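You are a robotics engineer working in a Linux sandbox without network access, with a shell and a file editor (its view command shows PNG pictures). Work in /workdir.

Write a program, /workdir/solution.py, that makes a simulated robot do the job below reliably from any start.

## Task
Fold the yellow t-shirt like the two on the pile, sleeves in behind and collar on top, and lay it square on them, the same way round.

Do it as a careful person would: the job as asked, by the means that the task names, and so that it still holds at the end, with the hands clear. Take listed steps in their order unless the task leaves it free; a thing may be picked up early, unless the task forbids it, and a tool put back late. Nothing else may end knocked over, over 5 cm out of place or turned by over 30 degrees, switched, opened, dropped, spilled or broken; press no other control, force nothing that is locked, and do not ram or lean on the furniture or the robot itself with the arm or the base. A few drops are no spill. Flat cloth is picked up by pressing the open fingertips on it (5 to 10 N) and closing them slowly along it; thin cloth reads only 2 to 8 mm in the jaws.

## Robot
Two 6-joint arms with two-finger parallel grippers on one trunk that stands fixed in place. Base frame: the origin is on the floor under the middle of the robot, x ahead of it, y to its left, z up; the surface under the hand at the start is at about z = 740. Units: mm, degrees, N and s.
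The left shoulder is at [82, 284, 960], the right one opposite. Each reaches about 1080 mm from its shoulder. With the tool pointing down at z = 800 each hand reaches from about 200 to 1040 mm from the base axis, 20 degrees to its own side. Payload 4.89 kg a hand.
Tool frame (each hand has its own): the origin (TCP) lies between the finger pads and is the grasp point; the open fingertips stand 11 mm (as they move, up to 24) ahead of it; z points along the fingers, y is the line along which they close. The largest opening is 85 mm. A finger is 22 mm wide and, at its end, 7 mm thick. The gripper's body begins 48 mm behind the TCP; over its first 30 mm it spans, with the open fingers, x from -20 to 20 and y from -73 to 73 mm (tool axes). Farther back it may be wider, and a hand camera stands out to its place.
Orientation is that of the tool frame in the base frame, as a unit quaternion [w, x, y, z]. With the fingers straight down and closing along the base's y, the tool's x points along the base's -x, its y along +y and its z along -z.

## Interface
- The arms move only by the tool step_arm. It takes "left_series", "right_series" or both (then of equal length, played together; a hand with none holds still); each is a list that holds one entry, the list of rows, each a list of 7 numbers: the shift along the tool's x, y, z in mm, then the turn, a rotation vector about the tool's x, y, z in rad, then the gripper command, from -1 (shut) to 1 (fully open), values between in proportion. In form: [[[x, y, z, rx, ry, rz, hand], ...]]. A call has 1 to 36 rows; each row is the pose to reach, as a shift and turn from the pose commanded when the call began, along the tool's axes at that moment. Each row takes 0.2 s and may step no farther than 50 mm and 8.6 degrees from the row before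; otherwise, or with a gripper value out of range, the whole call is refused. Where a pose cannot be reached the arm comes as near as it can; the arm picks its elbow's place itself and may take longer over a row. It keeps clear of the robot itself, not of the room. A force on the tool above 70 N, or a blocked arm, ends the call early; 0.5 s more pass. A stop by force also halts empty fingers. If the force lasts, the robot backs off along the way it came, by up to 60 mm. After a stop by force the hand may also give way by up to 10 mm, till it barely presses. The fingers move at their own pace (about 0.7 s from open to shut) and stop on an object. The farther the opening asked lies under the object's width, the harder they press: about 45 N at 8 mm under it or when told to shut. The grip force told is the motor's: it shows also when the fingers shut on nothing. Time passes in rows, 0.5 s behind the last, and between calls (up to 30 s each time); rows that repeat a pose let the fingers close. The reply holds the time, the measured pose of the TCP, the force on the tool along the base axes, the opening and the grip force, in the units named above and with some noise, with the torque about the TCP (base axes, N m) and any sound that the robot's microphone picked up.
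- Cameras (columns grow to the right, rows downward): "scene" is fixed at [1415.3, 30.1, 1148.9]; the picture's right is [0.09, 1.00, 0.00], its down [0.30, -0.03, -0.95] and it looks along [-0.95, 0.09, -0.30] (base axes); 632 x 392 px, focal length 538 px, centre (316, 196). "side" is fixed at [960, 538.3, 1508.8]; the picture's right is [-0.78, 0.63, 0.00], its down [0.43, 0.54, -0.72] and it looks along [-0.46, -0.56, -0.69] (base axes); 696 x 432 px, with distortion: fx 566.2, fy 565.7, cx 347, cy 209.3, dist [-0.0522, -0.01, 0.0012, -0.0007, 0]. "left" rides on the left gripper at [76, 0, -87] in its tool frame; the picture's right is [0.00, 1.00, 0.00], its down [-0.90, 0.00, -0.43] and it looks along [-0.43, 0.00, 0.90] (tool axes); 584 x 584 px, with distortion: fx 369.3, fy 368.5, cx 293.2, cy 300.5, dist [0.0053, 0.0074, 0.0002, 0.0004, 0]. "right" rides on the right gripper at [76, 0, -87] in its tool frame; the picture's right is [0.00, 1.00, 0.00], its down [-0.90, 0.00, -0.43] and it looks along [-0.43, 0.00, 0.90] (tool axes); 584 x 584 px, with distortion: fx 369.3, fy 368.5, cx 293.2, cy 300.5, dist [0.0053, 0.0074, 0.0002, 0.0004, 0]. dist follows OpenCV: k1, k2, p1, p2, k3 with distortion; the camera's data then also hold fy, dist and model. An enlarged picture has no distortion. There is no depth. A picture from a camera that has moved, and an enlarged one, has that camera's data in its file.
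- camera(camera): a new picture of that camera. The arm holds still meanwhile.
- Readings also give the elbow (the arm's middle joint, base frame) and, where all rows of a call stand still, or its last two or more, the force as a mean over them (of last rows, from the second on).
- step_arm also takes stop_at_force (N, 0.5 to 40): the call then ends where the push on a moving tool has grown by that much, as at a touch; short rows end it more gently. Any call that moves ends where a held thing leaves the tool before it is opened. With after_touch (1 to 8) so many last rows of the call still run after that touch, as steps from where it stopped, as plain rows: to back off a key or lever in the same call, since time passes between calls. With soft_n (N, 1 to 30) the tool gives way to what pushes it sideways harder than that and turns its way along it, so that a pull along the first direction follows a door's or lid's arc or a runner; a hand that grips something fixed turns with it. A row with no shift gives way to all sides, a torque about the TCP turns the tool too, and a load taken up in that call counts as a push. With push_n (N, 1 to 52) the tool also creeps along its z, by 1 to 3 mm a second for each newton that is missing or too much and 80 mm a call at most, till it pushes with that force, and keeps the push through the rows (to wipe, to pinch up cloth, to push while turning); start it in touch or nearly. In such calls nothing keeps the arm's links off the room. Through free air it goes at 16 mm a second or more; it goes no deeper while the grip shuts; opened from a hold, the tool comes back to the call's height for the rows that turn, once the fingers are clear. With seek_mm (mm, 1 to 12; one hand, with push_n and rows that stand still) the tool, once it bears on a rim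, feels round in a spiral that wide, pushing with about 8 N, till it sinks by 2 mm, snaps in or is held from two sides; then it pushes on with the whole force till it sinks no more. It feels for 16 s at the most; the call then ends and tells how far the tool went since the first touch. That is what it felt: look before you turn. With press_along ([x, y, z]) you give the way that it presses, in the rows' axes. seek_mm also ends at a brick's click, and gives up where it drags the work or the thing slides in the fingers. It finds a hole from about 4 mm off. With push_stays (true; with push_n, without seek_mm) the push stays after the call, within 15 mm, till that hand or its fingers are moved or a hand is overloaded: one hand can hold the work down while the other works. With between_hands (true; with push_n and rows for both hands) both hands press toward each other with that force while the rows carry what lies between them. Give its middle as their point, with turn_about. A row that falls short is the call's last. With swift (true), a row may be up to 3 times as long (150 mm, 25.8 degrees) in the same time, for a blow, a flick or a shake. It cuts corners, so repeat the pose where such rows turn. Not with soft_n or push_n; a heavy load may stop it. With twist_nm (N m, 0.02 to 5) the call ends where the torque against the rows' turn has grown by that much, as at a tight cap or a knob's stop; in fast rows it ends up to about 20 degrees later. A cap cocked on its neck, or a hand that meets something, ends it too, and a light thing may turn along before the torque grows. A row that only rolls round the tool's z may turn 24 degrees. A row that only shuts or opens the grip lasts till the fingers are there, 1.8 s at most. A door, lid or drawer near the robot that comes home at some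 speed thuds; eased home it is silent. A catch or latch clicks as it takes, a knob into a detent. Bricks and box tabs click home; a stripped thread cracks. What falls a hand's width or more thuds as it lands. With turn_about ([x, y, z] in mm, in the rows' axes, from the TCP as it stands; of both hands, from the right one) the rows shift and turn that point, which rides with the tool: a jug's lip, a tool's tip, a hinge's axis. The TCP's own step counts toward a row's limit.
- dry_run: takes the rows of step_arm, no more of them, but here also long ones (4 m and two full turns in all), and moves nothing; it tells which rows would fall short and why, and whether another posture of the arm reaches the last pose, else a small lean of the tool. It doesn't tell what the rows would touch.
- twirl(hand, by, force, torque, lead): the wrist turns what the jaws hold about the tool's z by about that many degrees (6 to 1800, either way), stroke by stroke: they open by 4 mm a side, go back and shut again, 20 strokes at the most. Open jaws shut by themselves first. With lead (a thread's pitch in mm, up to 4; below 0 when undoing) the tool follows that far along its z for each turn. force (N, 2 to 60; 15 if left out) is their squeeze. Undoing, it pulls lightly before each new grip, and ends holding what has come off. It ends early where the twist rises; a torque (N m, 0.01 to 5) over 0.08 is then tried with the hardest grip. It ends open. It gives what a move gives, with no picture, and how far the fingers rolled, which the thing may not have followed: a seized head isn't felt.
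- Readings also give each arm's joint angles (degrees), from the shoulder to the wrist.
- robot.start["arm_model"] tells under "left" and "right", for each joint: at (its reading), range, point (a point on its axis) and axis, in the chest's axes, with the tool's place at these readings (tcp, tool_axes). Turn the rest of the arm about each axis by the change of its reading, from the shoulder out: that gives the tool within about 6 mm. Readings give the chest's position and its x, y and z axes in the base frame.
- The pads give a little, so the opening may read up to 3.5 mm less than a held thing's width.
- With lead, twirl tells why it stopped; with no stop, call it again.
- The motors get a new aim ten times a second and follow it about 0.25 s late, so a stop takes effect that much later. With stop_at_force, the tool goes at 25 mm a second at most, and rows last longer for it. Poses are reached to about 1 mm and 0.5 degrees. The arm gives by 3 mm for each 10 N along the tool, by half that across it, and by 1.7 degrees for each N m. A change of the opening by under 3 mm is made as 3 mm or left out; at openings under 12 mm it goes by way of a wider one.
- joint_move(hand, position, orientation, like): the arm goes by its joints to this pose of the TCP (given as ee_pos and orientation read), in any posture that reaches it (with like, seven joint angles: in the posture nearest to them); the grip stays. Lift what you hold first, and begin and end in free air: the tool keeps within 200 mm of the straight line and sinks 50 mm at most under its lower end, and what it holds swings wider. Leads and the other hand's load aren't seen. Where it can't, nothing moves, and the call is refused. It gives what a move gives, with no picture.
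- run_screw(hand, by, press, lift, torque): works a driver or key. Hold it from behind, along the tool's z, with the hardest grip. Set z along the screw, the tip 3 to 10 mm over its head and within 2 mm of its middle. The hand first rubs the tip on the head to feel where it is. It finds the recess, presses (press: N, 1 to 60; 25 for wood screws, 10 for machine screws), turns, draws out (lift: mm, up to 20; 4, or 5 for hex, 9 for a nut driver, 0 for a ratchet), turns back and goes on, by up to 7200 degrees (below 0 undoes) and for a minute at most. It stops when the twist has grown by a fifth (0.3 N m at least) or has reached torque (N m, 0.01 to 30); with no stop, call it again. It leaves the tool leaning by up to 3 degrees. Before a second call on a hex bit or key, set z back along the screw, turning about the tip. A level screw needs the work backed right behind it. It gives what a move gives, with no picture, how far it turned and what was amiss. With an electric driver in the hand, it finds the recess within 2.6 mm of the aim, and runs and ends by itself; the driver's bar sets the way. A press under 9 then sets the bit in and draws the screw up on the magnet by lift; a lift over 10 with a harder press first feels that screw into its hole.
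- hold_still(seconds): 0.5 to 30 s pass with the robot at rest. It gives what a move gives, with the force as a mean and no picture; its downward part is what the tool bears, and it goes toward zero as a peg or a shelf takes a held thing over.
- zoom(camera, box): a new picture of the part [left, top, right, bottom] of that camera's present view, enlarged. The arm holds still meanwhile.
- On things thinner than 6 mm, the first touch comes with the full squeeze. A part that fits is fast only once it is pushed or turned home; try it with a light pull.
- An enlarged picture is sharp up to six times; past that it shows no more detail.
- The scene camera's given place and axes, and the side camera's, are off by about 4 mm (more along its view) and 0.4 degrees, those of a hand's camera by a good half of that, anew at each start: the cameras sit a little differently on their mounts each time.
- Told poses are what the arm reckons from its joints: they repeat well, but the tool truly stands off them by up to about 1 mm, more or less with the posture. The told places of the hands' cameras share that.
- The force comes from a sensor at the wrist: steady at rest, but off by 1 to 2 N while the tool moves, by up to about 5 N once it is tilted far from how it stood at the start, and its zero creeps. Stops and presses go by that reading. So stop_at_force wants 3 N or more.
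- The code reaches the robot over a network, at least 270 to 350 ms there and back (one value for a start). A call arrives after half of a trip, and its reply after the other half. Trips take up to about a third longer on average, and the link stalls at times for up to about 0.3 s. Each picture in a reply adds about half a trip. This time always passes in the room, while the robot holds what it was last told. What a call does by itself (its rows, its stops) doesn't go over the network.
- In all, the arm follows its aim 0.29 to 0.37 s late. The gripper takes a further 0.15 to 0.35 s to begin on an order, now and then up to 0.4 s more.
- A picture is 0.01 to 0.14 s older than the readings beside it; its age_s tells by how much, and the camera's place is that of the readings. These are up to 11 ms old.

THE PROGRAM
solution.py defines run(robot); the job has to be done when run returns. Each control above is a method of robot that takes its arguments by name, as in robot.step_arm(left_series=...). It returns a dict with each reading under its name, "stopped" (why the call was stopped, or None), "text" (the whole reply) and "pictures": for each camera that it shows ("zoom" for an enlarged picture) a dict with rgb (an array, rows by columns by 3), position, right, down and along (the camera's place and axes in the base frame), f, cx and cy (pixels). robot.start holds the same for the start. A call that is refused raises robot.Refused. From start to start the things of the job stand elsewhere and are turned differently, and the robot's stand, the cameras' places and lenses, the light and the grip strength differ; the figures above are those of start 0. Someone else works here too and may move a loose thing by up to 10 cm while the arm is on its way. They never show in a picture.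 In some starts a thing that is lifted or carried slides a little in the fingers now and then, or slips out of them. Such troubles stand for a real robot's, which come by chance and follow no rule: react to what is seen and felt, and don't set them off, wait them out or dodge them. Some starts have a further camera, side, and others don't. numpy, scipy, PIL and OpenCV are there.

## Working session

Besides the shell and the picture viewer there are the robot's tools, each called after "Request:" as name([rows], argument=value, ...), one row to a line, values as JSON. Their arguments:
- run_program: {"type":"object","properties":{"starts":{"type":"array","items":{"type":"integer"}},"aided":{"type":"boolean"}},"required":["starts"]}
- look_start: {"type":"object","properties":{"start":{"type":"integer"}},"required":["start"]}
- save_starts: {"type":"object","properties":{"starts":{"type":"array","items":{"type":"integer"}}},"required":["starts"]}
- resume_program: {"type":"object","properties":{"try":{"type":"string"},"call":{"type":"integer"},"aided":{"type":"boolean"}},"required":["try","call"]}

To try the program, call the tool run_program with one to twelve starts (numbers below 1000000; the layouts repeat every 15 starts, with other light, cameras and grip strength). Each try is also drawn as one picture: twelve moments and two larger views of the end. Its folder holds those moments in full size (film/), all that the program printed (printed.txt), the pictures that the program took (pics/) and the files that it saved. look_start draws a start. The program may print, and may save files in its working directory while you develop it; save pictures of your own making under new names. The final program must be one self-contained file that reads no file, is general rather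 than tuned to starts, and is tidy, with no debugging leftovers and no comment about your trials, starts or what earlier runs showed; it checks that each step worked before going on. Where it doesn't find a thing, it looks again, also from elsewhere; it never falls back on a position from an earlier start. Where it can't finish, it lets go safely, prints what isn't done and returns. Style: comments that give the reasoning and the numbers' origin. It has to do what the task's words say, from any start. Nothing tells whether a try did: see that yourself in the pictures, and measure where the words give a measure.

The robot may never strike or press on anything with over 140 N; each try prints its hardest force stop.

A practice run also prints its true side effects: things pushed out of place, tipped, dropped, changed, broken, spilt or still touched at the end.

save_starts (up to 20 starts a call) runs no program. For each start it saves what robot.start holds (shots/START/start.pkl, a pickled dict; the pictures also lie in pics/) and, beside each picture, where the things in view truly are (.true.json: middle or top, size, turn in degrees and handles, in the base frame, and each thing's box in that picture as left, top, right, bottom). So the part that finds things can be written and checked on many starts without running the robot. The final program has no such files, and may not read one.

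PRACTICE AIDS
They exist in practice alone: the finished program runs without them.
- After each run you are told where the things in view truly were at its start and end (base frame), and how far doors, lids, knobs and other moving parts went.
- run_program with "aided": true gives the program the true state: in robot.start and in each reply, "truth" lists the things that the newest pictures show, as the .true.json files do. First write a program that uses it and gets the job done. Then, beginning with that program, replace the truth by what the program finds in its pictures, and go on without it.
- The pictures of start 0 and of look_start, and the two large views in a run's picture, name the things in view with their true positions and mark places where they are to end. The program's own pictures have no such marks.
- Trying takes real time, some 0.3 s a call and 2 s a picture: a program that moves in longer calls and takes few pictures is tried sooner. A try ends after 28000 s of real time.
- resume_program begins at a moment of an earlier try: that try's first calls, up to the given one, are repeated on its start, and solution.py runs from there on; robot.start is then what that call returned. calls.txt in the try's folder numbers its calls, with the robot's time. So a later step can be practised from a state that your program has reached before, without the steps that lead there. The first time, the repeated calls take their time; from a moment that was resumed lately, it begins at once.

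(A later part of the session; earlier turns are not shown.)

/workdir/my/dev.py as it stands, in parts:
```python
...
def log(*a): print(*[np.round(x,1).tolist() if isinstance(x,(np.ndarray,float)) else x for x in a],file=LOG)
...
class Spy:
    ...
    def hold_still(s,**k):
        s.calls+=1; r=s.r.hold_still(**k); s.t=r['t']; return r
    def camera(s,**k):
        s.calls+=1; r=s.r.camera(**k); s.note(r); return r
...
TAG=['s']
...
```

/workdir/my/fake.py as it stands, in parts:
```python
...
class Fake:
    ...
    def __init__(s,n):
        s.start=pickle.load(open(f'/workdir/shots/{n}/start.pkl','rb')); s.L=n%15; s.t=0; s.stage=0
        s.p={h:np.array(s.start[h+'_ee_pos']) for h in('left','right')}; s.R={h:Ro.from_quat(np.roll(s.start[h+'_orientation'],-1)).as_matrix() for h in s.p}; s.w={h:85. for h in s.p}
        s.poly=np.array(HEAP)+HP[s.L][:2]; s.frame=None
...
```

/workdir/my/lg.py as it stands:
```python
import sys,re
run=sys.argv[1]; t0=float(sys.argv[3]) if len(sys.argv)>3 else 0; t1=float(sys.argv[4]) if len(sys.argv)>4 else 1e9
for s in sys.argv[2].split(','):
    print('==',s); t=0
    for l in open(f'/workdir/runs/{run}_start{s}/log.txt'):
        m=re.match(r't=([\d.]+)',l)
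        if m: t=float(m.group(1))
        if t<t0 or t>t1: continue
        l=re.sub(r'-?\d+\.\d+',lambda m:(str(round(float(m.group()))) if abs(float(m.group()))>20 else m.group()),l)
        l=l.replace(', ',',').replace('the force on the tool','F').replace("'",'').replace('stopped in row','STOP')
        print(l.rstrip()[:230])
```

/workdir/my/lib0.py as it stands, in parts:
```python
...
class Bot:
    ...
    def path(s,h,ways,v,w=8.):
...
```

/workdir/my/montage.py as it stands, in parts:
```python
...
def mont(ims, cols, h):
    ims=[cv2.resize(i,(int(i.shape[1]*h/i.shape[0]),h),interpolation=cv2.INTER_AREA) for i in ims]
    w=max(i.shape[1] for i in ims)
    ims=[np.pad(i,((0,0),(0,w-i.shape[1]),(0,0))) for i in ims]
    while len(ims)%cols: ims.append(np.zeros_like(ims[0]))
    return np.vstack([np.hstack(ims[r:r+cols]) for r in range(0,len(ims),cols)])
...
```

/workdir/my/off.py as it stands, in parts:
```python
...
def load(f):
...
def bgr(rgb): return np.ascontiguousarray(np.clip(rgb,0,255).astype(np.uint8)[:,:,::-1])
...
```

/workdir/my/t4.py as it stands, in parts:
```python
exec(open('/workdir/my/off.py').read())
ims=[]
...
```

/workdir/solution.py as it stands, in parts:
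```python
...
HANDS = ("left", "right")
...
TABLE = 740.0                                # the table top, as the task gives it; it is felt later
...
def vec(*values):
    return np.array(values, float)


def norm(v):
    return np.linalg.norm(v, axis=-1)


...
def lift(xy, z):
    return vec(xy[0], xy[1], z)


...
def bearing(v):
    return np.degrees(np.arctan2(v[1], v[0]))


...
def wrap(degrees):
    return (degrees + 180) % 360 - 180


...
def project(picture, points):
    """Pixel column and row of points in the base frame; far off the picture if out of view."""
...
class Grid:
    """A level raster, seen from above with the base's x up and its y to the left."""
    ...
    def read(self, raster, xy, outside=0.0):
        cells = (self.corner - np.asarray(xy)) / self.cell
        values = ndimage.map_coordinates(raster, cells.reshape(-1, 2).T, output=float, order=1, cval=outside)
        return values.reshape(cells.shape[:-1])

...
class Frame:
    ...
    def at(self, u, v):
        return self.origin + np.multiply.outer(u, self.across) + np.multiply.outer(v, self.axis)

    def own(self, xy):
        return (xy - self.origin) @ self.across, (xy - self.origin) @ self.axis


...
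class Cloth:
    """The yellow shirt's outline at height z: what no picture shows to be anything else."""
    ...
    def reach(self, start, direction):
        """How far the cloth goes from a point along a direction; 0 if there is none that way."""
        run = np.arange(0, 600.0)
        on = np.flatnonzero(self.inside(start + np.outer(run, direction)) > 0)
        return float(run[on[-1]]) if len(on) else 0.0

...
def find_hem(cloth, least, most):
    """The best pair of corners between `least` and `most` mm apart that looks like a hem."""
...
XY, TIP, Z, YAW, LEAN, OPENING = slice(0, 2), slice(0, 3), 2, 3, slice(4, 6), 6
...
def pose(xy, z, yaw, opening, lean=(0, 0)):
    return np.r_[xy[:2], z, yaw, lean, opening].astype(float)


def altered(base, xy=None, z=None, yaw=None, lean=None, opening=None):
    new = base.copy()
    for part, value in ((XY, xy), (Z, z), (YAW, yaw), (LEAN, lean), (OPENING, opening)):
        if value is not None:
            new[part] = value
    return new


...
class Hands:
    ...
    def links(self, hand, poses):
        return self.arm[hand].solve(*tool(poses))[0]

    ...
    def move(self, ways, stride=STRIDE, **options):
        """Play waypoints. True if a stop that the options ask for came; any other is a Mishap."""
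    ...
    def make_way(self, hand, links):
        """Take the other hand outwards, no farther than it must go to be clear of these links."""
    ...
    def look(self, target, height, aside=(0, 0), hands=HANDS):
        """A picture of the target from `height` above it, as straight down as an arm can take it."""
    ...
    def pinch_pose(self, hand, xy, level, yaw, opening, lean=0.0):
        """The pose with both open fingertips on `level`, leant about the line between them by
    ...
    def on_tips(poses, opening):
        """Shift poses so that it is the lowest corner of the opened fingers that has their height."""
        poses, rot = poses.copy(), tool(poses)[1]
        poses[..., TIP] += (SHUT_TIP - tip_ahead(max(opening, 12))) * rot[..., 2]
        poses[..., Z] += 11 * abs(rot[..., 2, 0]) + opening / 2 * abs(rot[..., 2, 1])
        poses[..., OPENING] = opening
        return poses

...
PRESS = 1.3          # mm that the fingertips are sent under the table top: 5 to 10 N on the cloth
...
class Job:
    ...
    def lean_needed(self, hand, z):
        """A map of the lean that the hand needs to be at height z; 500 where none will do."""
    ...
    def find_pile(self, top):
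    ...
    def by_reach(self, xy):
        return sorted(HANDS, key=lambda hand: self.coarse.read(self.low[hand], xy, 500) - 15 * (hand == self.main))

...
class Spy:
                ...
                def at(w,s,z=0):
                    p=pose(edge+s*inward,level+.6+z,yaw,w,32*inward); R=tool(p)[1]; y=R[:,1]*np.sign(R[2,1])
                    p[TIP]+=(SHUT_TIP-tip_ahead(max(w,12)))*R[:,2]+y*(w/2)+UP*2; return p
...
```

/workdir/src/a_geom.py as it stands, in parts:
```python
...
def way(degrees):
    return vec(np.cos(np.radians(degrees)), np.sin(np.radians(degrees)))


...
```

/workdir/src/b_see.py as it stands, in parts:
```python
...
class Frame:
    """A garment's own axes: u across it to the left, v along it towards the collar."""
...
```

View /workdir/my/v.png

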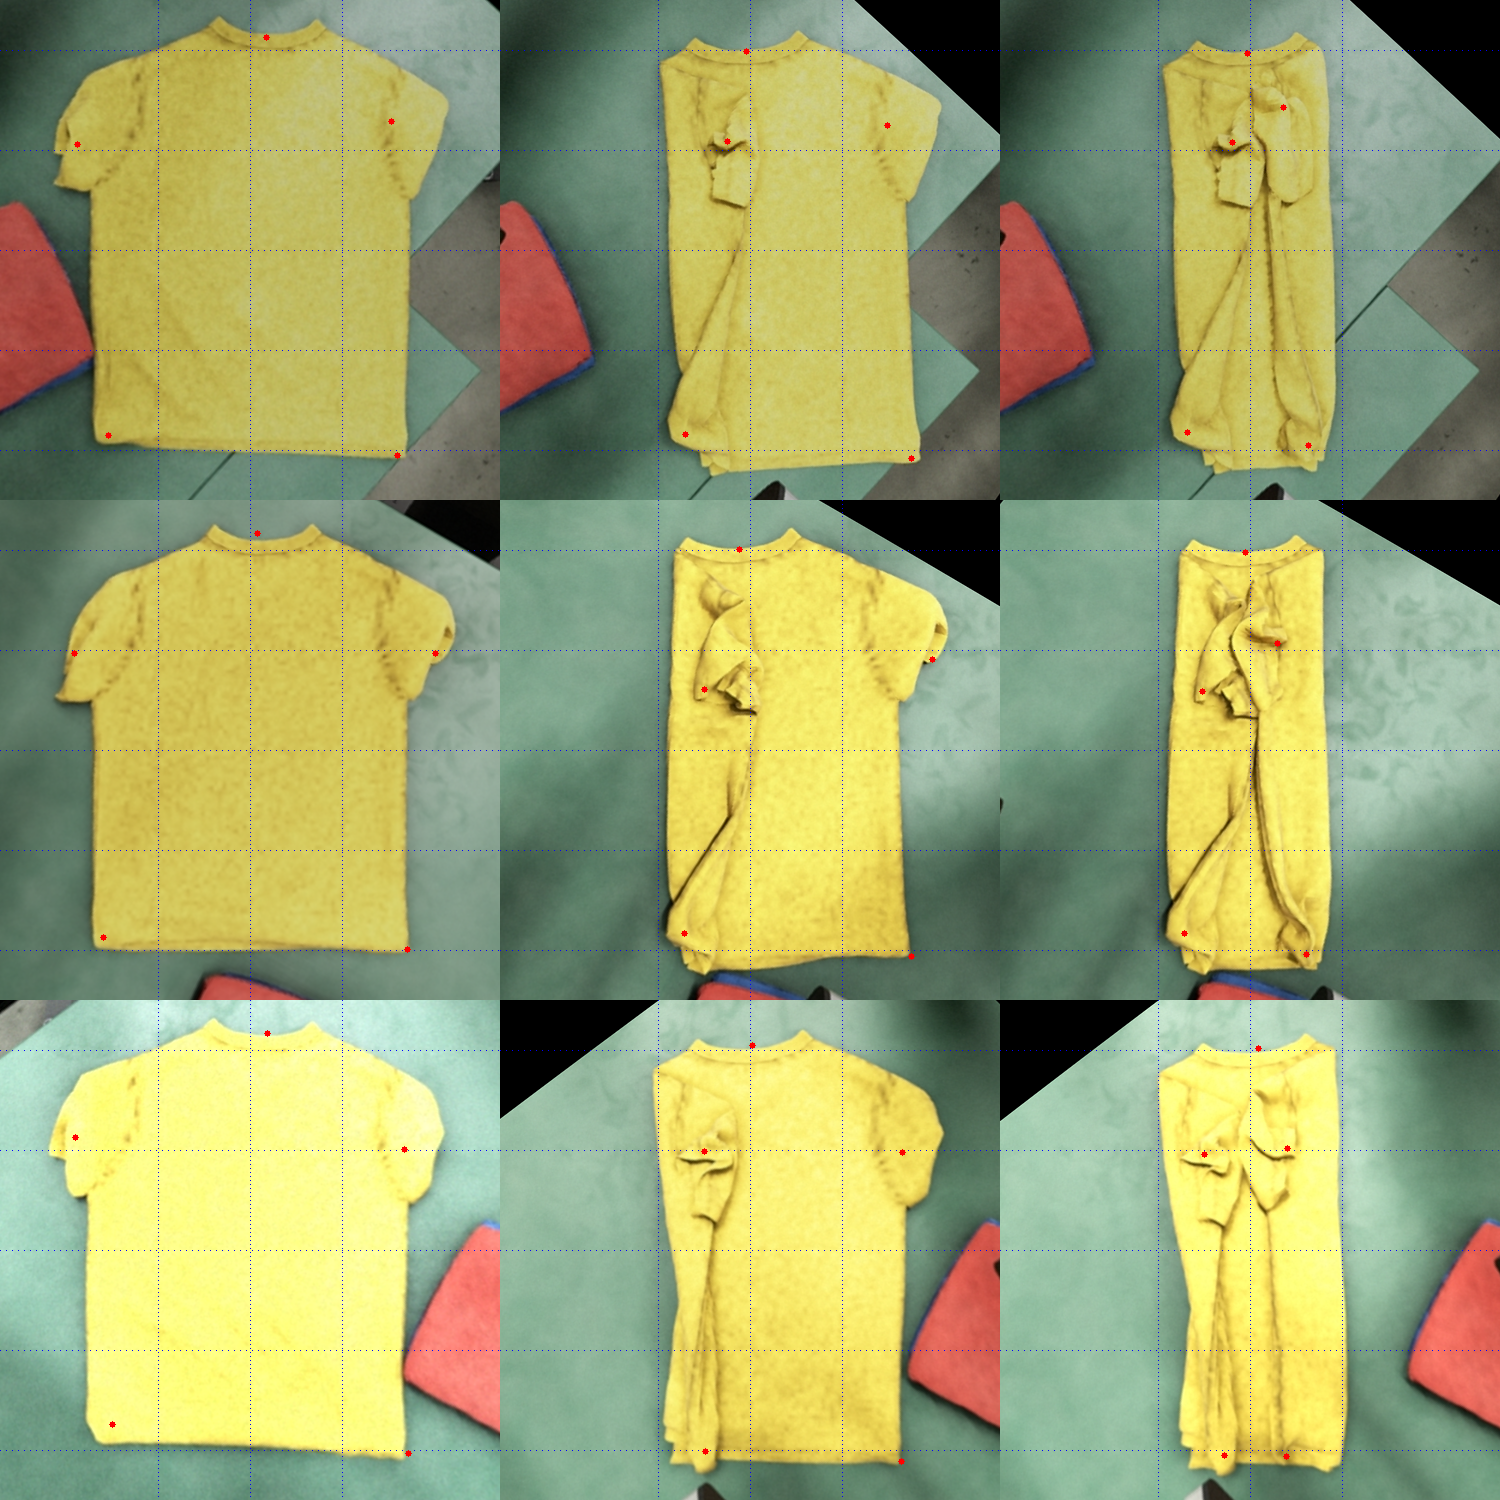

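View /workdir/runs/007_start5/film.png

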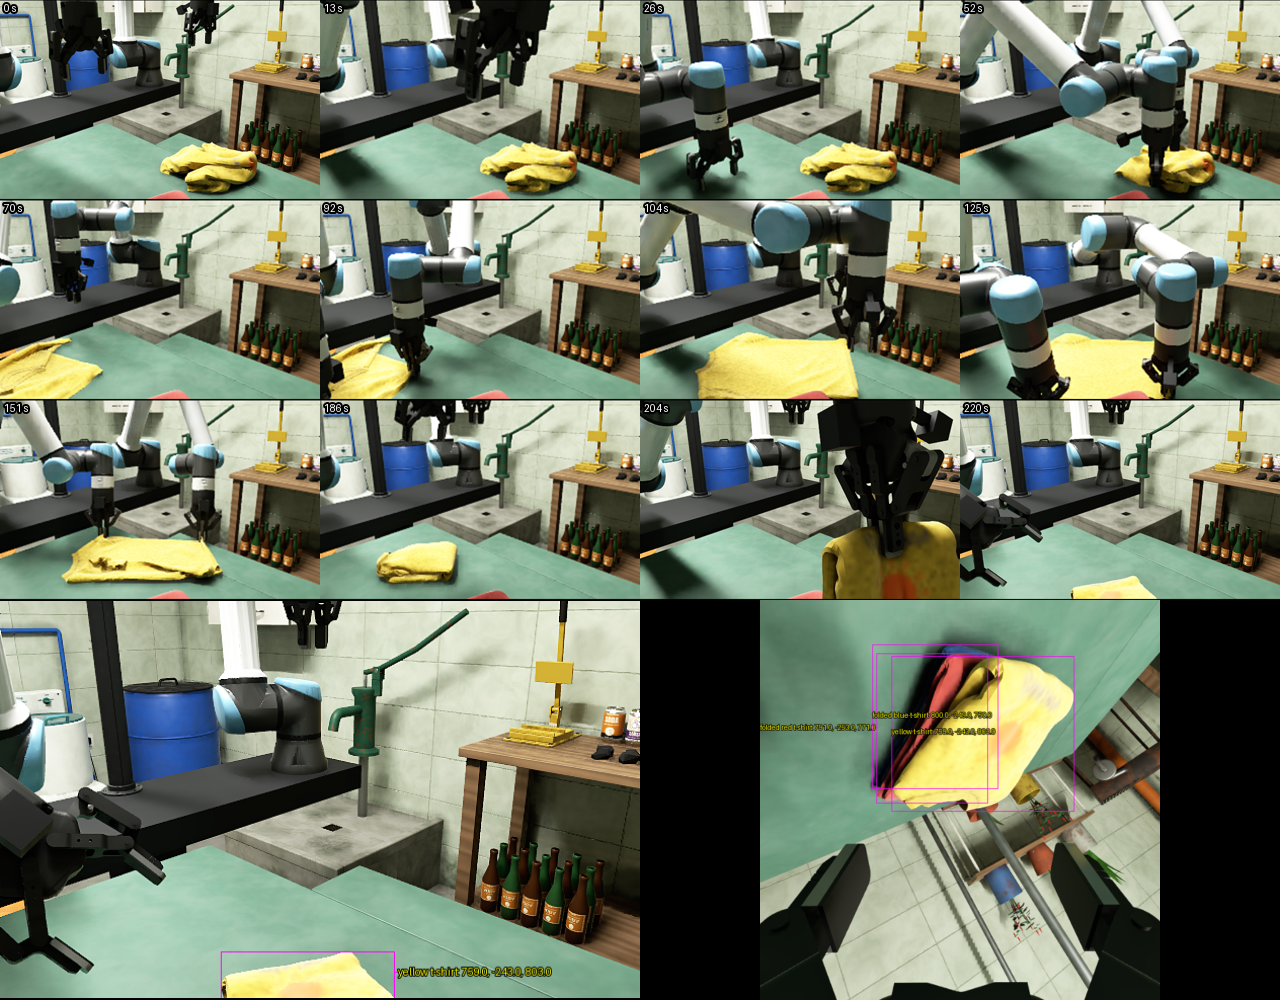

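```bash
cd /workdir; grep -n "pile\|flat?\|frame\|p10_o" runs/007_start13/log.txt runs/007_start7/log.txt | cut -c1-260; sed -n 38,48p runs/007_start13/calls.txt; python3 -c "
import pickle
s=pickle.load(open('shots/13/start.pkl','rb')); print(s.keys()); print(len(str(s['arm_model']))); print({k:(v if k!='rgb' else v.shape) for k,v in s['pictures']['scene'].items()}); print(s['pictures'].keys())"; cat my/ids.py | cut -c1-300; cat my/montage.py
```

```text
runs/007_start13/log.txt:16:pile [746.8, 57.6] 27.9 179.9 219.4 779.7 2.0065458 level 739.0 ([749.0, 60.0, 771.0], -64.0)
runs/007_start13/log.txt:32:flat? 1.3 313.7 96.7 277.0 0.0
runs/007_start13/log.txt:40:pic p10_o #43 {'own_corners': [[763.0, -106.0, 742.0], [563.0, -325.0, 747.0], [311.0, -183.0, 741.0], [517.0, 73.0, 741.0]], 'neck': [342.0, 33.0, 742.0], 'top_z': 770.0, 'lies_open': 0.9}
runs/007_start13/log.txt:41:flat? 0.7 319.8 138.4 419.0 0.0
runs/007_start13/log.txt:42:frame [665.4, -230.4] 143.2 159.9
runs/007_start7/log.txt:16:pile [781.3, 59.5] 12.3 181.8 221.8 780.9 1.8759712 level 739.8 ([784.0, 62.0, 771.0], -79.0)
runs/007_start7/log.txt:32:flat? 1.7 311.3 95.7 273.0 672.0
runs/007_start7/log.txt:40:pic p10_o #43 {'own_corners': [[583.0, 125.0, 742.0], [725.0, -144.0, 742.0], [494.0, -311.0, 741.0], [313.0, 1.0, 741.0]], 'neck': [298.0, -214.0, 742.0], 'top_z': 772.0, 'lies_open': 0.9}
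runs/007_start7/log.txt:41:flat? 0.3 316.2 135.5 413.0 0.0
runs/007_start7/log.txt:42:frame [662.3, -11.1] -149.9 158.1
38 93.5 s step_arm
39 99.8 s step_arm
40 104.3 s step_arm
41 107.3 s step_arm
42 108.7 s hold_still
43 109.1 s camera
44 126.9 s step_arm
45 131.3 s step_arm
46 135.6 s step_arm
47 137.9 s step_arm
48 139.2 s hold_still
dict_keys(['stopped', 'text', 't', 'left_ee_pos', 'left_orientation', 'left_contact_force', 'left_wrist_torque', 'left_grip_width', 'left_grasp_force', 'left_joint angles', 'left_elbow', 'right_ee_pos', 'right_orientation', 'right_contact_force', 'right_wrist_torque', 'right_grip_width', 'right_grasp_force', 'right_joint angles', 'right_elbow', 'chest position', 'chest axes', 'pictures', 'arm_model'])
1406
{'position': array([1101.3,  765.1, 1134.8]), 'right': array([-0.6374,  0.7705,  0.    ]), 'down': array([ 0.2271,  0.1879, -0.9556]), 'along': array([-0.7363, -0.6091, -0.2947]), 'f': 538.5, 'cx': 316.0, 'cy': 196.0, 'age_s': 0.092, 'rgb': (392, 632, 3)}
dict_keys(['scene', 'right', 'left', 'side'])
IDS={(194, -682, 1248): 3, (1381, -96, 1231): 23, (85, -535, 1249): 8, (1059, -552, 1165): 5, (1228, 354, 1199): 17, (162, -598, 1175): 35, (1334, 44, 1121): 26, (1336, 264, 1064): 27, (870, 245, 1254): 21, (1377, -179, 1247): 9, (1383, 50, 1131): 2, (281, 712, 1113): 11, (995, -627, 1101): 25, (110
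def start_id(robot):
    p=robot.start['pictures']['scene']['position']
    return min(IDS.items(),key=lambda kv:np.linalg.norm(A(kv[0])-p))[1]
import pickle, numpy as np, cv2, sys
def mont(ims, cols, h):
    ims=[cv2.resize(i,(int(i.shape[1]*h/i.shape[0]),h),interpolation=cv2.INTER_AREA) for i in ims]
    w=max(i.shape[1] for i in ims)
    ims=[np.pad(i,((0,0),(0,w-i.shape[1]),(0,0))) for i in ims]
    while len(ims)%cols: ims.append(np.zeros_like(ims[0]))
    return np.vstack([np.hstack(ims[r:r+cols]) for r in range(0,len(ims),cols)])
if __name__=='__main__':
  for cam,cols,h in (('side',4,300),('scene',4,300),('right',5,380),('left',5,380)):
    ims=[]
    for s in range(15):
        d=pickle.load(open(f'shots/{s}/start.pkl','rb'))
        im=d['pictures'][cam]['rgb'][:,:,::-1].copy()
        cv2.putText(im,str(s),(5,35),0,1.2,(0,0,255),2)
        ims.append(im)
    cv2.imwrite(f'my/m_{cam}.png',mont(ims,cols,h))
```

```bash
cd /workdir; python3 - <<'E'
import pickle
s=pickle.load(open('shots/13/start.pkl','rb'))
open('my/model.py','w').write('MODEL='+repr(s['arm_model'])+'\n')
for n in (5,7,13):
    s=pickle.load(open(f'shots/{n}/start.pkl','rb')); print(n,{k:(p['position'],p['along']) for k,p in s['pictures'].items() if k in('scene','side')}, s['arm_model']['left']['tcp'], s['arm_model']['left']['at'], s['chest position'])
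E
cat > my/res.py <<'E'

# ======================= resume helpers
def resumed(robot,level,pile_at,top,shirt_at,limit=2000):
    r=robot.hold_still(seconds=0.5); st=dict(r); st['arm_model']=MODEL; st.setdefault('chest position',[-0.2,0.1,960.1])
    spy=Spy(robot,limit); spy.start=st; spy.t=r['t']; job=Job(spy); job.level=level; job.shirt_at=np.array(shirt_at,float); job.pile_at=np.array(pile_at,float)
    job.coarse = Grid(vec(600, -100), vec(460, 900), 20.0)
    job.low = {hand: job.lean_needed(hand, TABLE + 10) for hand in HANDS}; job.main='right'
    return spy,job
SH=[0]; CAMS={}
def shot(spy,p,half,tag,cam='scene'):
    if cam not in CAMS: CAMS[cam]=spy.r.camera(camera=cam)['pictures'][cam]
    c=CAMS[cam]; x,y=project(c,np.array(p,float)); h=half*c['f']/((p-c['position'])@c['along']); H,W=c['rgb'].shape[:2]
    box=[int(np.clip(x-h,0,W-40)),int(np.clip(y-.6*h,0,H-30)),int(np.clip(x+h,40,W)),int(np.clip(y+.6*h,30,H))]
    try: z=spy.r.zoom(camera=cam,box=box)['pictures']['zoom']['rgb']
    except Exception as e: log('zoom',e); return
    SH[0]+=1; cv2.imwrite(f'z{SH[0]:02d}_{tag}.jpg',z[:,:,::-1])
def peek(job,tag,height=470,hands=None):
    TAG[0]=tag; p=job.hands.look(lift(job.shirt_at,job.level),height,hands=hands or job.by_reach(job.shirt_at))
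    return Cloth(Grid(job.shirt_at,400,2.),[p],job.level+8)
E
cat > my/e8.py <<'E'
def edge_fold(job,hand,edge,d,width,flip,bite=18,onto=17,drop=42,under=0.):
    H=job.hands; level=job.level-PRESS+under; opening=bite+12
    a=edge+bite*d; yaw=bearing(d)+90+flip
    down=H.pinch_pose(hand,a-d*opening/2,level,yaw,opening)
    if down is None: return None
    pinch=[altered(down,z=down[Z]+r) for r in(90,35,12,0,-.1)]
    flat=altered(down,xy=a-d*opening/2,z=level)
    ws=list(np.linspace(opening,6,5)[1:])+[0,0,0]; lag=[opening]+ws
    for k,(w,w0) in enumerate(zip(ws,lag)):
        p=H.on_tips(altered(flat,xy=a-d*max(w0,6)/2),max(w0,6)); p[OPENING]=w; p[Z]+=.05*k; pinch.append(p)
    first=pinch[-1]; T=2*width-12-2*bite+3; arc=[]
    for t,h,l in((.08,.2,0),(.28,.43,.15),(.5,.58,.45),(.72,.47,.7),(.9,.22,.9),(1,0,1)):
        arc.append(altered(first,xy=first[XY]+d*T*t,z=job.level+under*(1-t)+onto*t+h*T,lean=first[LEAN]-drop*l*d,opening=0))
    e=arc[-1]
    rel=[altered(e,opening=22),altered(e,xy=e[XY]+(bite+14)*d,z=e[Z]+4,opening=22),altered(e,xy=e[XY]+(bite+30)*d,z=e[Z]+90,lean=e[LEAN]*.6,opening=22)]
    return pinch,arc,rel
def do_fold(job,spy,items,tag,**k):
    H=job.hands; best=None
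    for hs in (list(itertools.permutations(HANDS,len(items)))):
        for flips in itertools.product((0,180),repeat=len(items)):
            w={h:edge_fold(job,h,*it,f,**k) for h,it,f in zip(hs,items,flips)}
            rows=all(w.values()) and H.rows({h:sum(w[h],[]) for h in w})
            if rows:
                c=len(rows[hs[0]])+sum(norm(w[h][0][3][LEAN]) for h in w)
                if best is None or c<best[0]: best=(c,w,rows)
    if best is None: log('NO PLAN',tag); return
    _,w,rows=best
    if len(w)==1: H.make_way(*rows,H.links(*rows,*rows.values()))
    c=lift(np.mean([it[0]+it[1]*it[2] for it in items],0),770); half=130 if len(w)==1 else 230
    def sh(t):
        for cam in('scene','side'): shot(spy,c,half,tag+t,cam)
    H.move({h:w[h][0] for h in w}); H.move({h:w[h][1][:3] for h in w},stride=30); sh('apex'); H.move({h:w[h][1][3:] for h in w},stride=30); sh('end')
    H.move({h:w[h][2] for h in w},stride=20); sh('free')
def run(robot):
    spy,job=resumed(robot,739.8,(781,59),781,(480,-110)); H=job.hands
    try:
        cloth=peek(job,'flat',620); hem=find_hem(cloth,240,350)[0]; F=hem.frame; o=94; log('frame',F.origin,bearing(F.axis),hem.width)
        def point(kind,side):
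            d=-side*F.across
            u,v=F.own(cloth.edge)
            if kind=='s':
                k=np.argmax(np.where(v>240,side*u,-1e9)); return cloth.edge[k],d,side*u[k]-o
            vv=F.own(hem.corner[side])[1]+20 if kind=='h' else 200
            r=cloth.reach(F.at(0,vv+10),-d); return F.at(side*r,vv),d,r-o
        do_fold(job,spy,[point('s',1),point('h',1)],'L'); cloth=peek(job,'L')
        do_fold(job,spy,[point('s',-1)],'Rs'); cloth=peek(job,'Rs')
        do_fold(job,spy,[point('h',-1)],'Rh'); cloth=peek(job,'Rh')
    except Exception: log(traceback.format_exc())
E
cat > my/mk.sh <<'E'
#!/bin/bash
cd /workdir; cat src/[a-z]_*.py > solution.py
if [ -n "$1" ]; then cat my/dev.py my/model.py my/res.py >> solution.py; sed 's/A(kv\[0\])/np.array(kv[0])/' my/ids.py >> solution.py; cat my/$1.py >> solution.py; fi
E
my/mk.sh e8; python3 -c "exec(open('/workdir/solution.py').read().replace(\"'log.txt'\",\"'/tmp/l.txt'\"))"
```

```text
5 {'scene': (array([1059.1, -551.9, 1164.9]), array([-0.6486,  0.6965, -0.3071])), 'side': (array([1066.5,   62.9, 1513.2]), array([-0.6037, -0.0701, -0.7941]))} [522.5, 203.1, 107.1] [9.92, 1.12, 0.0, 100.02, 101.14, 90.0, 9.93] [0.1, -0.1, 960.0]
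7 {'scene': (array([1194.2,  822.1, 1064.6]), array([-0.7906, -0.5858, -0.1783])), 'side': (array([1158.2,  374. , 1533. ]), array([-0.6891, -0.105 , -0.717 ]))} [576.9, 558.3, 40.0] [-29.48, 6.98, 0.0, 103.93, 110.94, 90.01, -29.5] [-0.1, -0.0, 959.9]
13 {'scene': (array([1101.3,  765.1, 1134.8]), array([-0.7363, -0.6091, -0.2947])), 'side': (array([1053.4,  218.7, 1556.6]), array([-0.5762, -0.0155, -0.8171]))} [429.8, 482.6, 60.9] [-30.56, -17.46, 0.0, 122.58, 104.96, 89.97, -30.52] [0.1, -0.1, 960.0]
```

Request:
resume_program(try="007_start7", call=43, aided=true)

```text
start 7: the program ran to its end; ended at 186 s after 48 calls; force stops 0; side effects: none; picture: runs/008_start7/film.png
truly, at the start (base frame, mm): yellow t-shirt middle [733.0, 359.0, 762.0], its own corners (two of the hem, then the upper outer ends) [[696.0, 372.0, 742.0], [682.0, 352.0, 741.0], [731.0, 268.0, 741.0], [647.0, 466.0, 734.0]], the middle of its top edge [739.0, 409.0, 741.0], 27% lying open
truly, at the end (base frame, mm): yellow t-shirt middle [475.0, -121.0, 749.0], its own corners (two of the hem, then the upper outer ends) [[617.0, 47.0, 759.0], [693.0, -58.0, 751.0], [484.0, -222.0, 757.0], [402.0, -137.0, 767.0]], the middle of its top edge [300.0, -214.0, 742.0], 60% lying open; folded red t-shirt middle [784.0, 62.0, 771.0], turned -79.0 degrees; folded blue t-shirt middle [795.0, 74.0, 750.0], turned -82.0 degrees
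```

```bash
cd /workdir; python3 my/lg.py 008 7; ls runs/008_start7; cat > my/zs.py <<'E'
"""zs.py DIR step offset cols h : zoom montage"""
import sys,glob,cv2
sys.path.insert(0,'/workdir/my'); from montage import mont
fs=sorted(glob.glob(f'/workdir/runs/{sys.argv[1]}/z*.jpg'))[int(sys.argv[3])::int(sys.argv[2])]
ims=[]
for f in fs:
    im=cv2.imread(f); cv2.putText(im,f.split('/')[-1][:-4],(5,25),0,.8,(0,0,255),2); ims.append(im)
cv2.imwrite('/workdir/my/v.png',mont(ims,int(sys.argv[4]),int(sys.argv[5])))
E
cat > my/fv.py <<'E'
"""fv.py DIR regex cols [size]: shirt-frame views using the logged frame"""
exec(open('/workdir/my/off.py').read())
import re
ims=[]
for D in sys.argv[1].split(','):
    fr=[l for l in open(f'/workdir/runs/{D}/log.txt') if l.startswith('frame')]
    if not fr: continue
    n=[float(x) for x in re.findall(r'-?\d+\.?\d*',fr[-1])]; F=Frame(n[:2],way(n[2])); row=[]
    for f in sorted(glob.glob(f'/workdir/runs/{D}/p*.pkl')):
        nm=f.split('/')[-1][:-4]
        if not re.search(sys.argv[2],nm): continue
        p,t,d=load(f)
        V,U=np.meshgrid(np.arange(450,-50,-1.),np.arange(230,-230,-1.),indexing='ij'); xy=F.at(U,V)
        c,r=project(p,np.dstack([xy,np.full(U.shape,750.)])); im=bgr(cv2.remap(p['rgb'],c.astype('f4'),r.astype('f4'),cv2.INTER_CUBIC))
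        for u in(-94,0,94): im[::4,230-u]=(255,0,0)
        for v in range(0,401,100): im[450-v,::6]=(255,0,0)
        if t:
          for q in t['own_corners']+[t['neck']]:
            u,v=F.own(np.array(q[:2])); cv2.circle(im,(int(230-u),int(450-v)),3,(0,0,255),-1)
        cv2.putText(im,f"{D[-7:]} {nm} h={t['top_z']-740 if t else 0:.0f}",(3,20),0,.65,(255,255,255),2); row.append(im)
    if ',' in sys.argv[1]:
        row=row[-int(sys.argv[3]):] if len(row)>int(sys.argv[3]) and 'all' not in sys.argv else row
        while 'pad' in sys.argv and len(row)%int(sys.argv[3]): row.append(np.zeros((500,460,3),np.uint8))
    ims+=row
cv2.imwrite('/workdir/my/v.png',mont(ims,int(sys.argv[3]),int(sys.argv[4]) if len(sys.argv)>4 else 500))
E
python3 my/fv.py 008_start7 . 4; cp my/v.png my/v2.png; python3 my/zs.py 008_start7 2 0 3 300
```

```text
== 7
t=111 #1 real=1 | r1 [532,-110,1256] F=[1.2,-1.2,0.8] w=85
pic p01_flat #3 {own_corners: [[583,125,742],[725,-144,742],[494,-311,741],[313,1.0,741]],neck: [298,-214,742],top_z: 772,lies_open: 0.9}
frame [661,-11.4] -150 315
t=121 #4 real=86 | l24 [717,-150,767] F=[1.2,-1.6,4.8] w=2.0 | r24 [533,-293,766] F=[1.9,-2.6,8.5] w=3.1
t=124 #5 real=55 | l6 [690,-103,824] F=[1.4,-0.7,0.3] w=2.0 | r6 [489,-218,863] F=[-0.2,0.5,0.9] w=3.1
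t=128 #6 real=46 | l6 [663,-58,776] F=[2.8,-2.1,1.3] w=2.0 | r6 [446,-144,775] F=[-1.1,0.4,1.4] w=3.1
t=132 #7 real=32 | l8 [642,-21,870] F=[1.7,-1.4,1.1] w=22 | r8 [424,-107,870] F=[-0.3,0.5,0.2] w=22
t=136 #8 real=4 | l7 [647,131,1145] F=[0.3,0.6,0.3] w=22 | r7 [425,-107,870] F=[-0.1,0.6,0.2] w=22
t=138 #9 real=4 | r6 [532,-110,1107] F=[0.2,-0.2,-0.1] w=85
pic p02_L #11 {own_corners: [[588,124,743],[693,-60,751],[478,-214,764],[314,1.0,741]],neck: [300,-214,742],top_z: 789,lies_open: 0.73}
t=146 #12 real=29 | r20 [289,-8,767] F=[-2.4,2.9,14.0] w=2.0
t=148 #13 real=15 | r6 [336,-92,871] F=[0.8,-0.7,-0.6] w=2.0
t=151 #14 real=11 | r6 [383,-175,775] F=[1.9,-2.0,-0.2] w=2.0
t=156 #15 real=14 | r8 [403,-211,868] F=[0.4,-1.2,-0.6] w=22
t=159 #16 real=2 | r7 [532,-110,1107] F=[0.5,-0.2,0.0] w=85
pic p03_Rs #18 {own_corners: [[570,118,746],[693,-60,751],[484,-222,757],[399,-139,767]],neck: [300,-214,742],top_z: 784,lies_open: 0.61}
t=163 #19 real=1 | l3 [647,130,1145] F=[0.3,0.2,0.0] w=22 | r3 [401,-110,1144] F=[0.7,-0.4,0.1] w=85
t=169 #20 real=33 | l19 [578,95,766] F=[-0.5,1.1,8.2] w=2.5
t=170 #21 real=54 | l4 [598,59,810] F=[-0.7,0.9,0.4] w=2.5
t=174 #22 real=46 | l5 [618,23,775] F=[-0.3,1.8,-0.6] w=2.5
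t=178 #23 real=36 | l8 [640,-13,869] F=[-0.7,1.9,-1.3] w=22
t=182 #24 real=4 | l7 [636,76,1145] F=[-0.2,0.0,-0.3] w=22 | r7 [400,-110,1144] F=[0.3,-0.4,0.6] w=85
t=183 #25 real=2 | r3 [532,-110,1106] F=[0.3,-0.5,0.5] w=85
pic p04_Rh #27 {own_corners: [[617,47,759],[693,-58,751],[484,-222,757],[402,-137,767]],neck: [300,-214,742],top_z: 784,lies_open: 0.6}
calls.txt
film
film.png
log.txt
p01_flat.pkl
p02_L.pkl
p03_Rs.pkl
p04_Rh.pkl
pics
printed.txt
solution.py
z01_Lapex.jpg
z02_Lapex.jpg
z03_Lend.jpg
z04_Lend.jpg
z05_Lfree.jpg
z06_Lfree.jpg
z07_Rsapex.jpg
z08_Rsapex.jpg
z09_Rsend.jpg
z10_Rsend.jpg
z11_Rsfree.jpg
z12_Rsfree.jpg
z13_Rhapex.jpg
z14_Rhapex.jpg
z15_Rhend.jpg
z16_Rhend.jpg
z17_Rhfree.jpg
z18_Rhfree.jpg
```

View /workdir/my/v2.png

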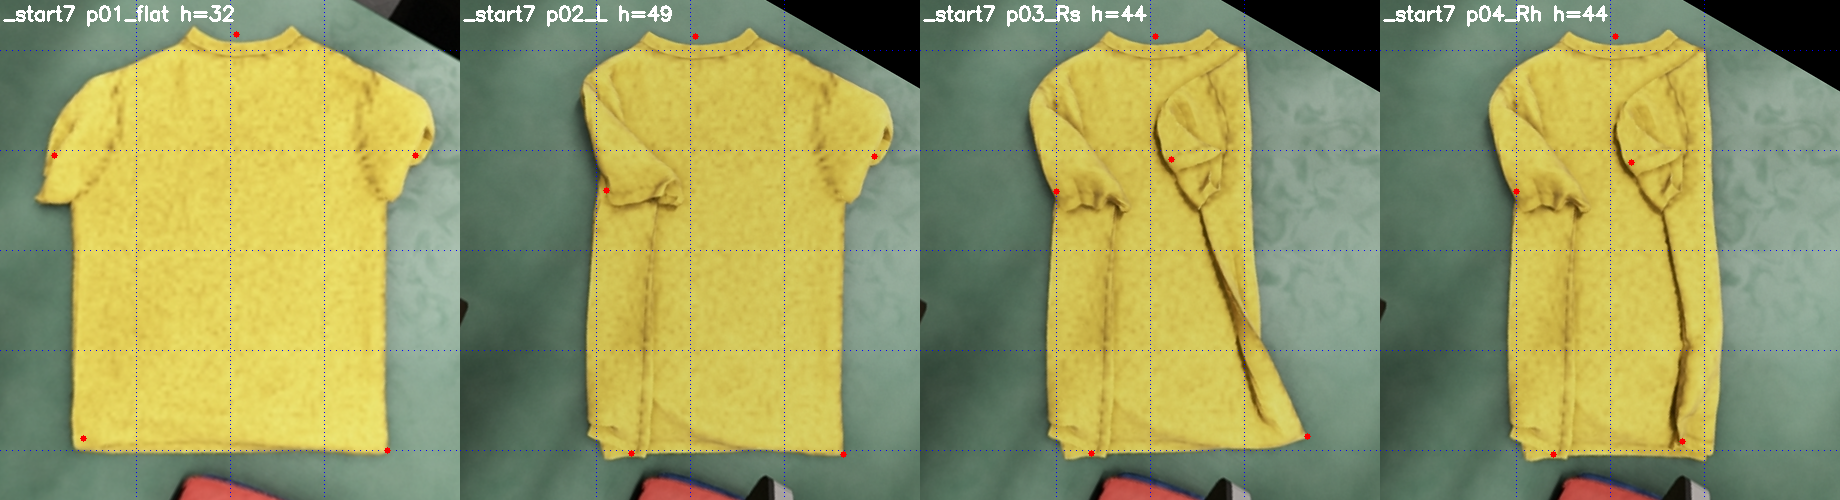

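View /workdir/my/v.png

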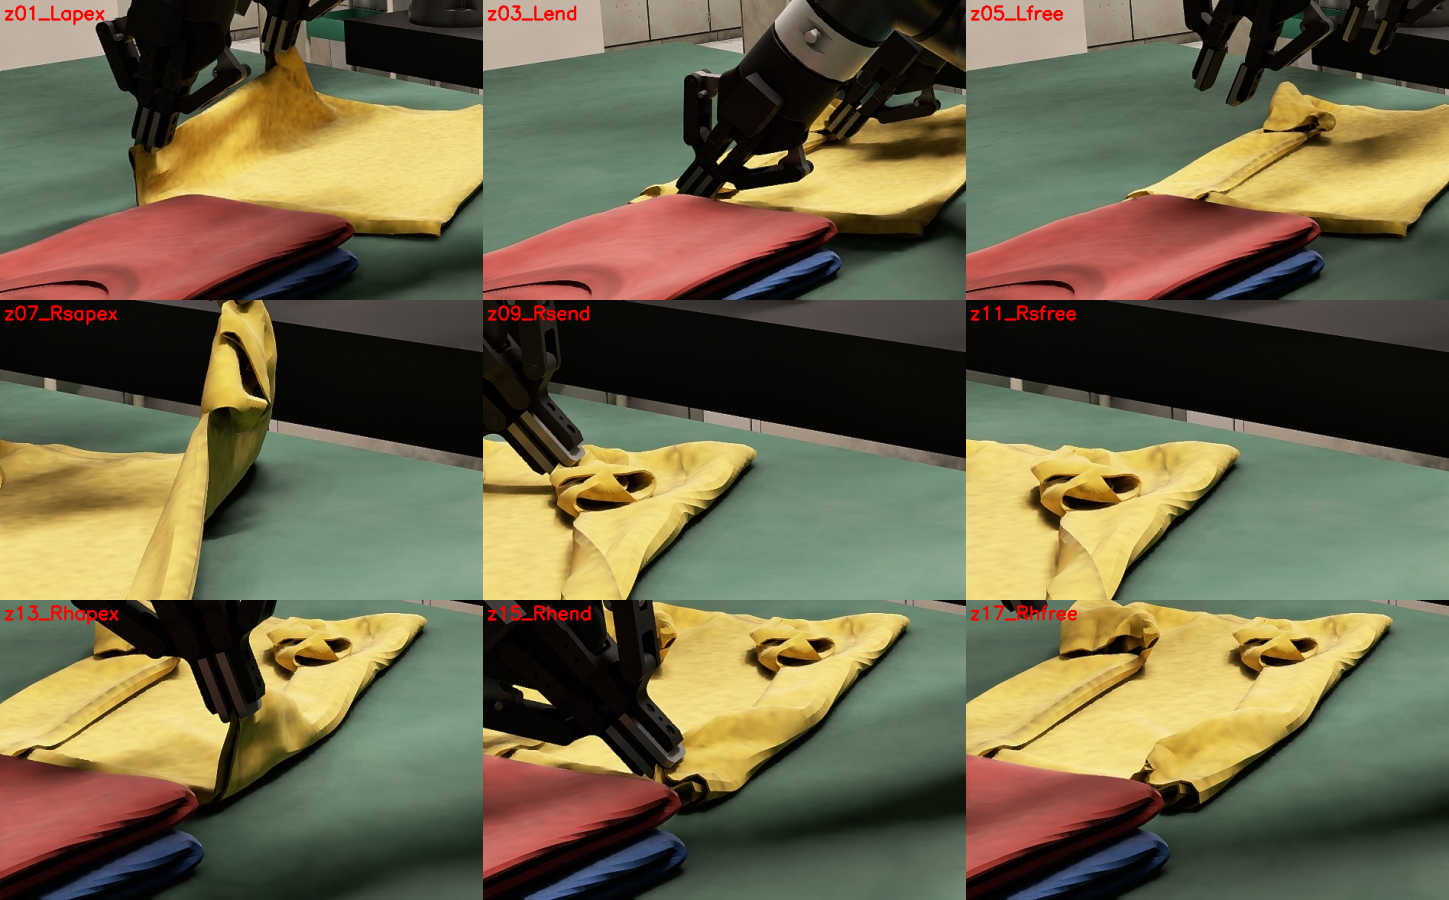

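```bash
cd /workdir; python3 - <<'E'
s=open('my/e8.py').read()
head=s[:s.index('def run(robot)')]
head=head.replace("        for cam in('scene','side'): shot(spy,c,half,tag+t,cam)","        if k0.get('shots',1): shot(spy,c,half,tag+t,'scene')")
head=head.replace("def do_fold(job,spy,items,tag,**k):\n    H=job.hands;","def do_fold(job,spy,items,tag,k0={},**k):\n    H=job.hands;")
head=head.replace("half=130 if len(w)==1 else 230","half=130 if len(w)==1 and items[0][2]<150 else 230")
head=head.replace("    H.move({h:w[h][0] for h in w}); H.move(","    H.move({h:w[h][0] for h in w})\n    if not k0.get('shots',1): H.move({h:w[h][1]+w[h][2] for h in w},stride=32); return\n    H.move(")
head=head.replace("under=0.):","under=0.,loop=12):").replace("T=2*width-12-2*bite+3","T=2*width-loop-2*bite+3")
head+='''
def carry(job,spy,F,cloth,opening=60,bite=40,drop=50,height=18,lead=0):
    H=job.hands; P=job.pile; u,v=F.own(cloth.edge); mid=(v>v.min()+30)&(v<v.max()-50)
    uc=(np.median(u[mid&(u>0)])+np.median(u[mid&(u<0)]))/2; c=F.at(uc,F.own(cloth.centre)[1]); edge=c-F.axis*cloth.run(c,-F.axis); inward=F.axis; L=v.max()-F.own(edge)[1]
    log('package',uc,L,np.median(u[mid&(u>0)])-np.median(u[mid&(u<0)]))
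    level=job.level-PRESS+1; go=-P.frame.axis; dth=wrap(bearing(go)-bearing(F.axis)); end=P.frame.at(0,-L/2+bite*.55)
    for hand,flip,extra in itertools.product(job.by_reach(P.frame.origin),(90,-90),(0,-360,360)):
        a=edge+bite*inward; down=H.pinch_pose(hand,a-inward*opening/2,level,bearing(inward)+flip,opening)
        if down is None: continue
        pinch=[altered(down,z=down[Z]+r) for r in(110,55,25,8,0,-.1)]
        ws=list(np.linspace(opening,8,7)[1:])+[0,0]; lag=[opening]+ws
        for k,(w,w0) in enumerate(zip(ws,lag)):
            p=H.on_tips(altered(down,xy=a-inward*max(w0,12)/2,z=level),max(w0,12)); p[OPENING]=w; p[Z]+=.05*k; pinch.append(p)
        f=pinch[-1]; y2=f[YAW]+dth+extra; R=L-bite
        up=[altered(f,z=f[Z]+40,xy=f[XY]+10*inward),altered(f,xy=f[XY]+R*.7*inward,z=job.level+R+25,lean=(0,0)),altered(f,xy=f[XY]+R*.7*inward,z=P.top+R+50,lean=(0,0)),pose(end-(R+50)*go,P.top+R+40,y2,0,-15*go)]
        lay=[pose(end-(R-45)*go,P.top+R-25,y2,0,-30*go),pose(end-35*go,P.top+height+30,y2,0,-(drop-2)*go),pose(end,P.top+height,y2,0,-drop*go)]
        rel=[pose(end,P.top+height,y2,30,-drop*go),pose(end+45*go,P.top+height+14,y2,30,-drop*go),pose(end+60*go,P.top+150,y2,30,-20*go)]
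        if H.rows({hand:pinch+up+lay+rel}):
            H.move({hand:pinch}); shot(spy,lift(edge,770),130,'cp'); H.move({hand:up}); shot(spy,lift(H.at[hand][XY],880),230,'hang')
            H.move({hand:lay[:1]},stride=36); shot(spy,lift(P.frame.origin,860),230,'lay'); H.move({hand:lay[1:]},stride=36); shot(spy,lift(P.frame.origin,810),200,'down'); H.move({hand:rel},stride=25); return
    log('NO PLAN carry')
'''
open('my/x8.py','w').write(head)
open('my/e9.py','w').write(head+'''
def run(robot):
    spy,job=resumed(robot,739.8,(781,59),781,(480,-110)); H=job.hands; Q={'shots':0}
    try:
        job.main='left'; job.find_pile(781); job.pile.top=781
        cloth=peek(job,'flat',620); hem=find_hem(cloth,240,350)[0]; F=hem.frame; o=94; log('frame',F.origin,bearing(F.axis),hem.width)
        def point(vv,side,o):
            d=-side*F.across; r=cloth.reach(F.at(0,vv),-d); return F.at(side*r,vv),d,r-o
        do_fold(job,spy,[point(60,1,84)],'Lm',Q); cloth=peek(job,'Lm')
        do_fold(job,spy,[point(322,1,88)],'Ls',Q,bite=22); cloth=peek(job,'Ls')
        do_fold(job,spy,[point(318,-1,88)],'Rs',Q,bite=22); cloth=peek(job,'Rs')
        do_fold(job,spy,[point(35,-1,82)],'Rh',Q); cloth=peek(job,'Rh')
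        u,v=F.own(cloth.edge); top=v.max(); v0=60-cloth.run(F.at(0,60),-F.axis)
        do_fold(job,spy,[(F.at(0,v0),F.axis,top-222-v0)],'H',bite=22,onto=38,loop=22)
        job.shirt_at=F.at(0,top-110); cloth=peek(job,'half'); shot(spy,lift(job.shirt_at,760),160,'half')
        carry(job,spy,F,cloth)
        job.shirt_at=job.pile.frame.origin; cloth=peek(job,'end'); shot(spy,lift(job.shirt_at,800),160,'end')
    except Exception: log(traceback.format_exc())
''')
E
my/mk.sh e9; python3 -c "exec(open('/workdir/solution.py').read().replace(\"'log.txt'\",\"'/tmp/l.txt'\"))"
```

```text
(no output)
```

Request:
resume_program(try="007_start7", call=43, aided=true)

```text
start 7: the program ran to its end; ended at 181 s after 29 calls; force stops 0; side effects: none; picture: runs/009_start7/film.png
truly, at the start (base frame, mm): yellow t-shirt middle [733.0, 359.0, 762.0], its own corners (two of the hem, then the upper outer ends) [[696.0, 372.0, 742.0], [682.0, 352.0, 741.0], [731.0, 268.0, 741.0], [647.0, 466.0, 734.0]], the middle of its top edge [739.0, 409.0, 741.0], 27% lying open
truly, at the end (base frame, mm): yellow t-shirt middle [477.0, -124.0, 748.0], its own corners (two of the hem, then the upper outer ends) [[636.0, 12.0, 755.0], [677.0, -56.0, 754.0], [442.0, -177.0, 753.0], [405.0, -141.0, 766.0]], the middle of its top edge [302.0, -216.0, 742.0], 56% lying open
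```

```bash
cd /workdir; python3 my/lg.py 009 7; python3 my/fv.py 009_start7 '_L|_R|half' 5 420; cp my/v.png my/v2.png; python3 my/zs.py 009_start7 1 0 3 300
```

```text
== 7
t=112 #1 real=4 | l6 [766,93,1073] F=[-0.2,0.0,0.7] w=85
pic p01_s #3 {own_corners: [[583,125,742],[725,-144,742],[494,-311,741],[313,1.0,741]],neck: [298,-214,742],top_z: 772,lies_open: 0.9}
t=115 #4 real=4 | r1 [532,-110,1256] F=[0.9,-1.4,-0.1] w=85
pic p02_flat #6 {own_corners: [[583,125,742],[725,-144,742],[494,-311,741],[313,1.0,741]],neck: [298,-214,742],top_z: 772,lies_open: 0.9}
frame [661,-11.7] -150 315
t=123 #7 real=61 | l20 [681,-167,766] F=[1.7,-2.1,6.3] w=2.5
t=128 #8 real=89 | l16 [599,-26,869] F=[1.7,-1.0,-0.3] w=22
t=130 #9 real=6 | l5 [600,-26,870] F=[1.1,-2.0,0.9] w=22 | r5 [401,-270,1257] F=[0.5,-0.4,-0.2] w=85
t=132 #10 real=5 | l6 [532,-110,1108] F=[-0.1,0.8,0.3] w=85
pic p03_Lm #12 {own_corners: [[587,125,742],[669,-56,754],[514,-297,741],[314,1.0,741]],neck: [301,-214,742],top_z: 777,lies_open: 0.8}
t=136 #13 real=3 | l2 [532,-109,1108] F=[-0.3,1.5,0.6] w=85 | r2 [400,-351,1257] F=[0.1,-0.5,-0.3] w=85
t=142 #14 real=34 | l20 [462,-308,766] F=[1.7,-1.9,9.2] w=2.0
t=146 #15 real=37 | l16 [369,-148,868] F=[0.9,-1.0,0.4] w=22
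t=149 #16 real=4 | l7 [532,-110,1106] F=[-0.8,0.8,-0.2] w=85
pic p04_Ls #18 {own_corners: [[587,125,742],[669,-55,754],[438,-168,760],[314,1.0,741]],neck: [302,-215,742],top_z: 778,lies_open: 0.72}
t=156 #19 real=30 | l20 [293,-11,768] F=[-1.0,4.9,15.1] w=2.5
t=162 #20 real=26 | l18 [413,-218,869] F=[-0.3,1.3,-0.7] w=22
t=164 #21 real=2 | l7 [532,-110,1107] F=[-0.2,0.7,-0.6] w=85
pic p05_Rs #23 {own_corners: [[565,115,745],[668,-55,753],[442,-177,753],[402,-145,767]],neck: [302,-216,742],top_z: 777,lies_open: 0.58}
t=172 #24 real=15 | l19 [565,86,766] F=[-1.1,2.6,10.3] w=2.0
t=176 #25 real=21 | l15 [638,-40,868] F=[0.1,2.3,-0.8] w=22
t=179 #26 real=2 | l6 [532,-110,1107] F=[-0.6,1.1,-0.1] w=85
pic p06_Rh #28 {own_corners: [[636,12.0,755],[677,-56,754],[442,-177,753],[405,-141,766]],neck: [302,-216,742],top_z: 774,lies_open: 0.56}
Traceback (most recent call last):
  File "solution.py",line 1102,in run
    do_fold(job,spy,[(F.at(0,v0),F.axis,top-222-v0)],H,bite=22,onto=38,loop=22)
    ~~~~~~~^^^^^^^^^^^^^^^^^^^^^^^^^^^^^^^^^^^^^^^^^^^^^^^^^^^^^^^^^^^^^^^^^^^^^^
  File "solution.py",line 1060,in do_fold
    if len(w)==1: H.make_way(*rows,H.links(*rows,*rows.values()))
                  ~~~~~~~~~~^^^^^^^^^^^^^^^^^^^^^^^^^^^^^^^^^^^^^
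  File "solution.py",line 610,in make_way
    raise Mishap("the arms are in each others way")
<run_path>.Mishap: the arms are in each others way
Traceback (most recent call last):
  File "/workdir/my/zs.py", line 8, in <module>
    cv2.imwrite('/workdir/my/v.png',mont(ims,int(sys.argv[4]),int(sys.argv[5])))
                                    ~~~~^^^^^^^^^^^^^^^^^^^^^^^^^^^^^^^^^^^^^^^
  File "/workdir/my/montage.py", line 4, in mont
    w=max(i.shape[1] for i in ims)
ValueError: max() iterable argument is empty
```

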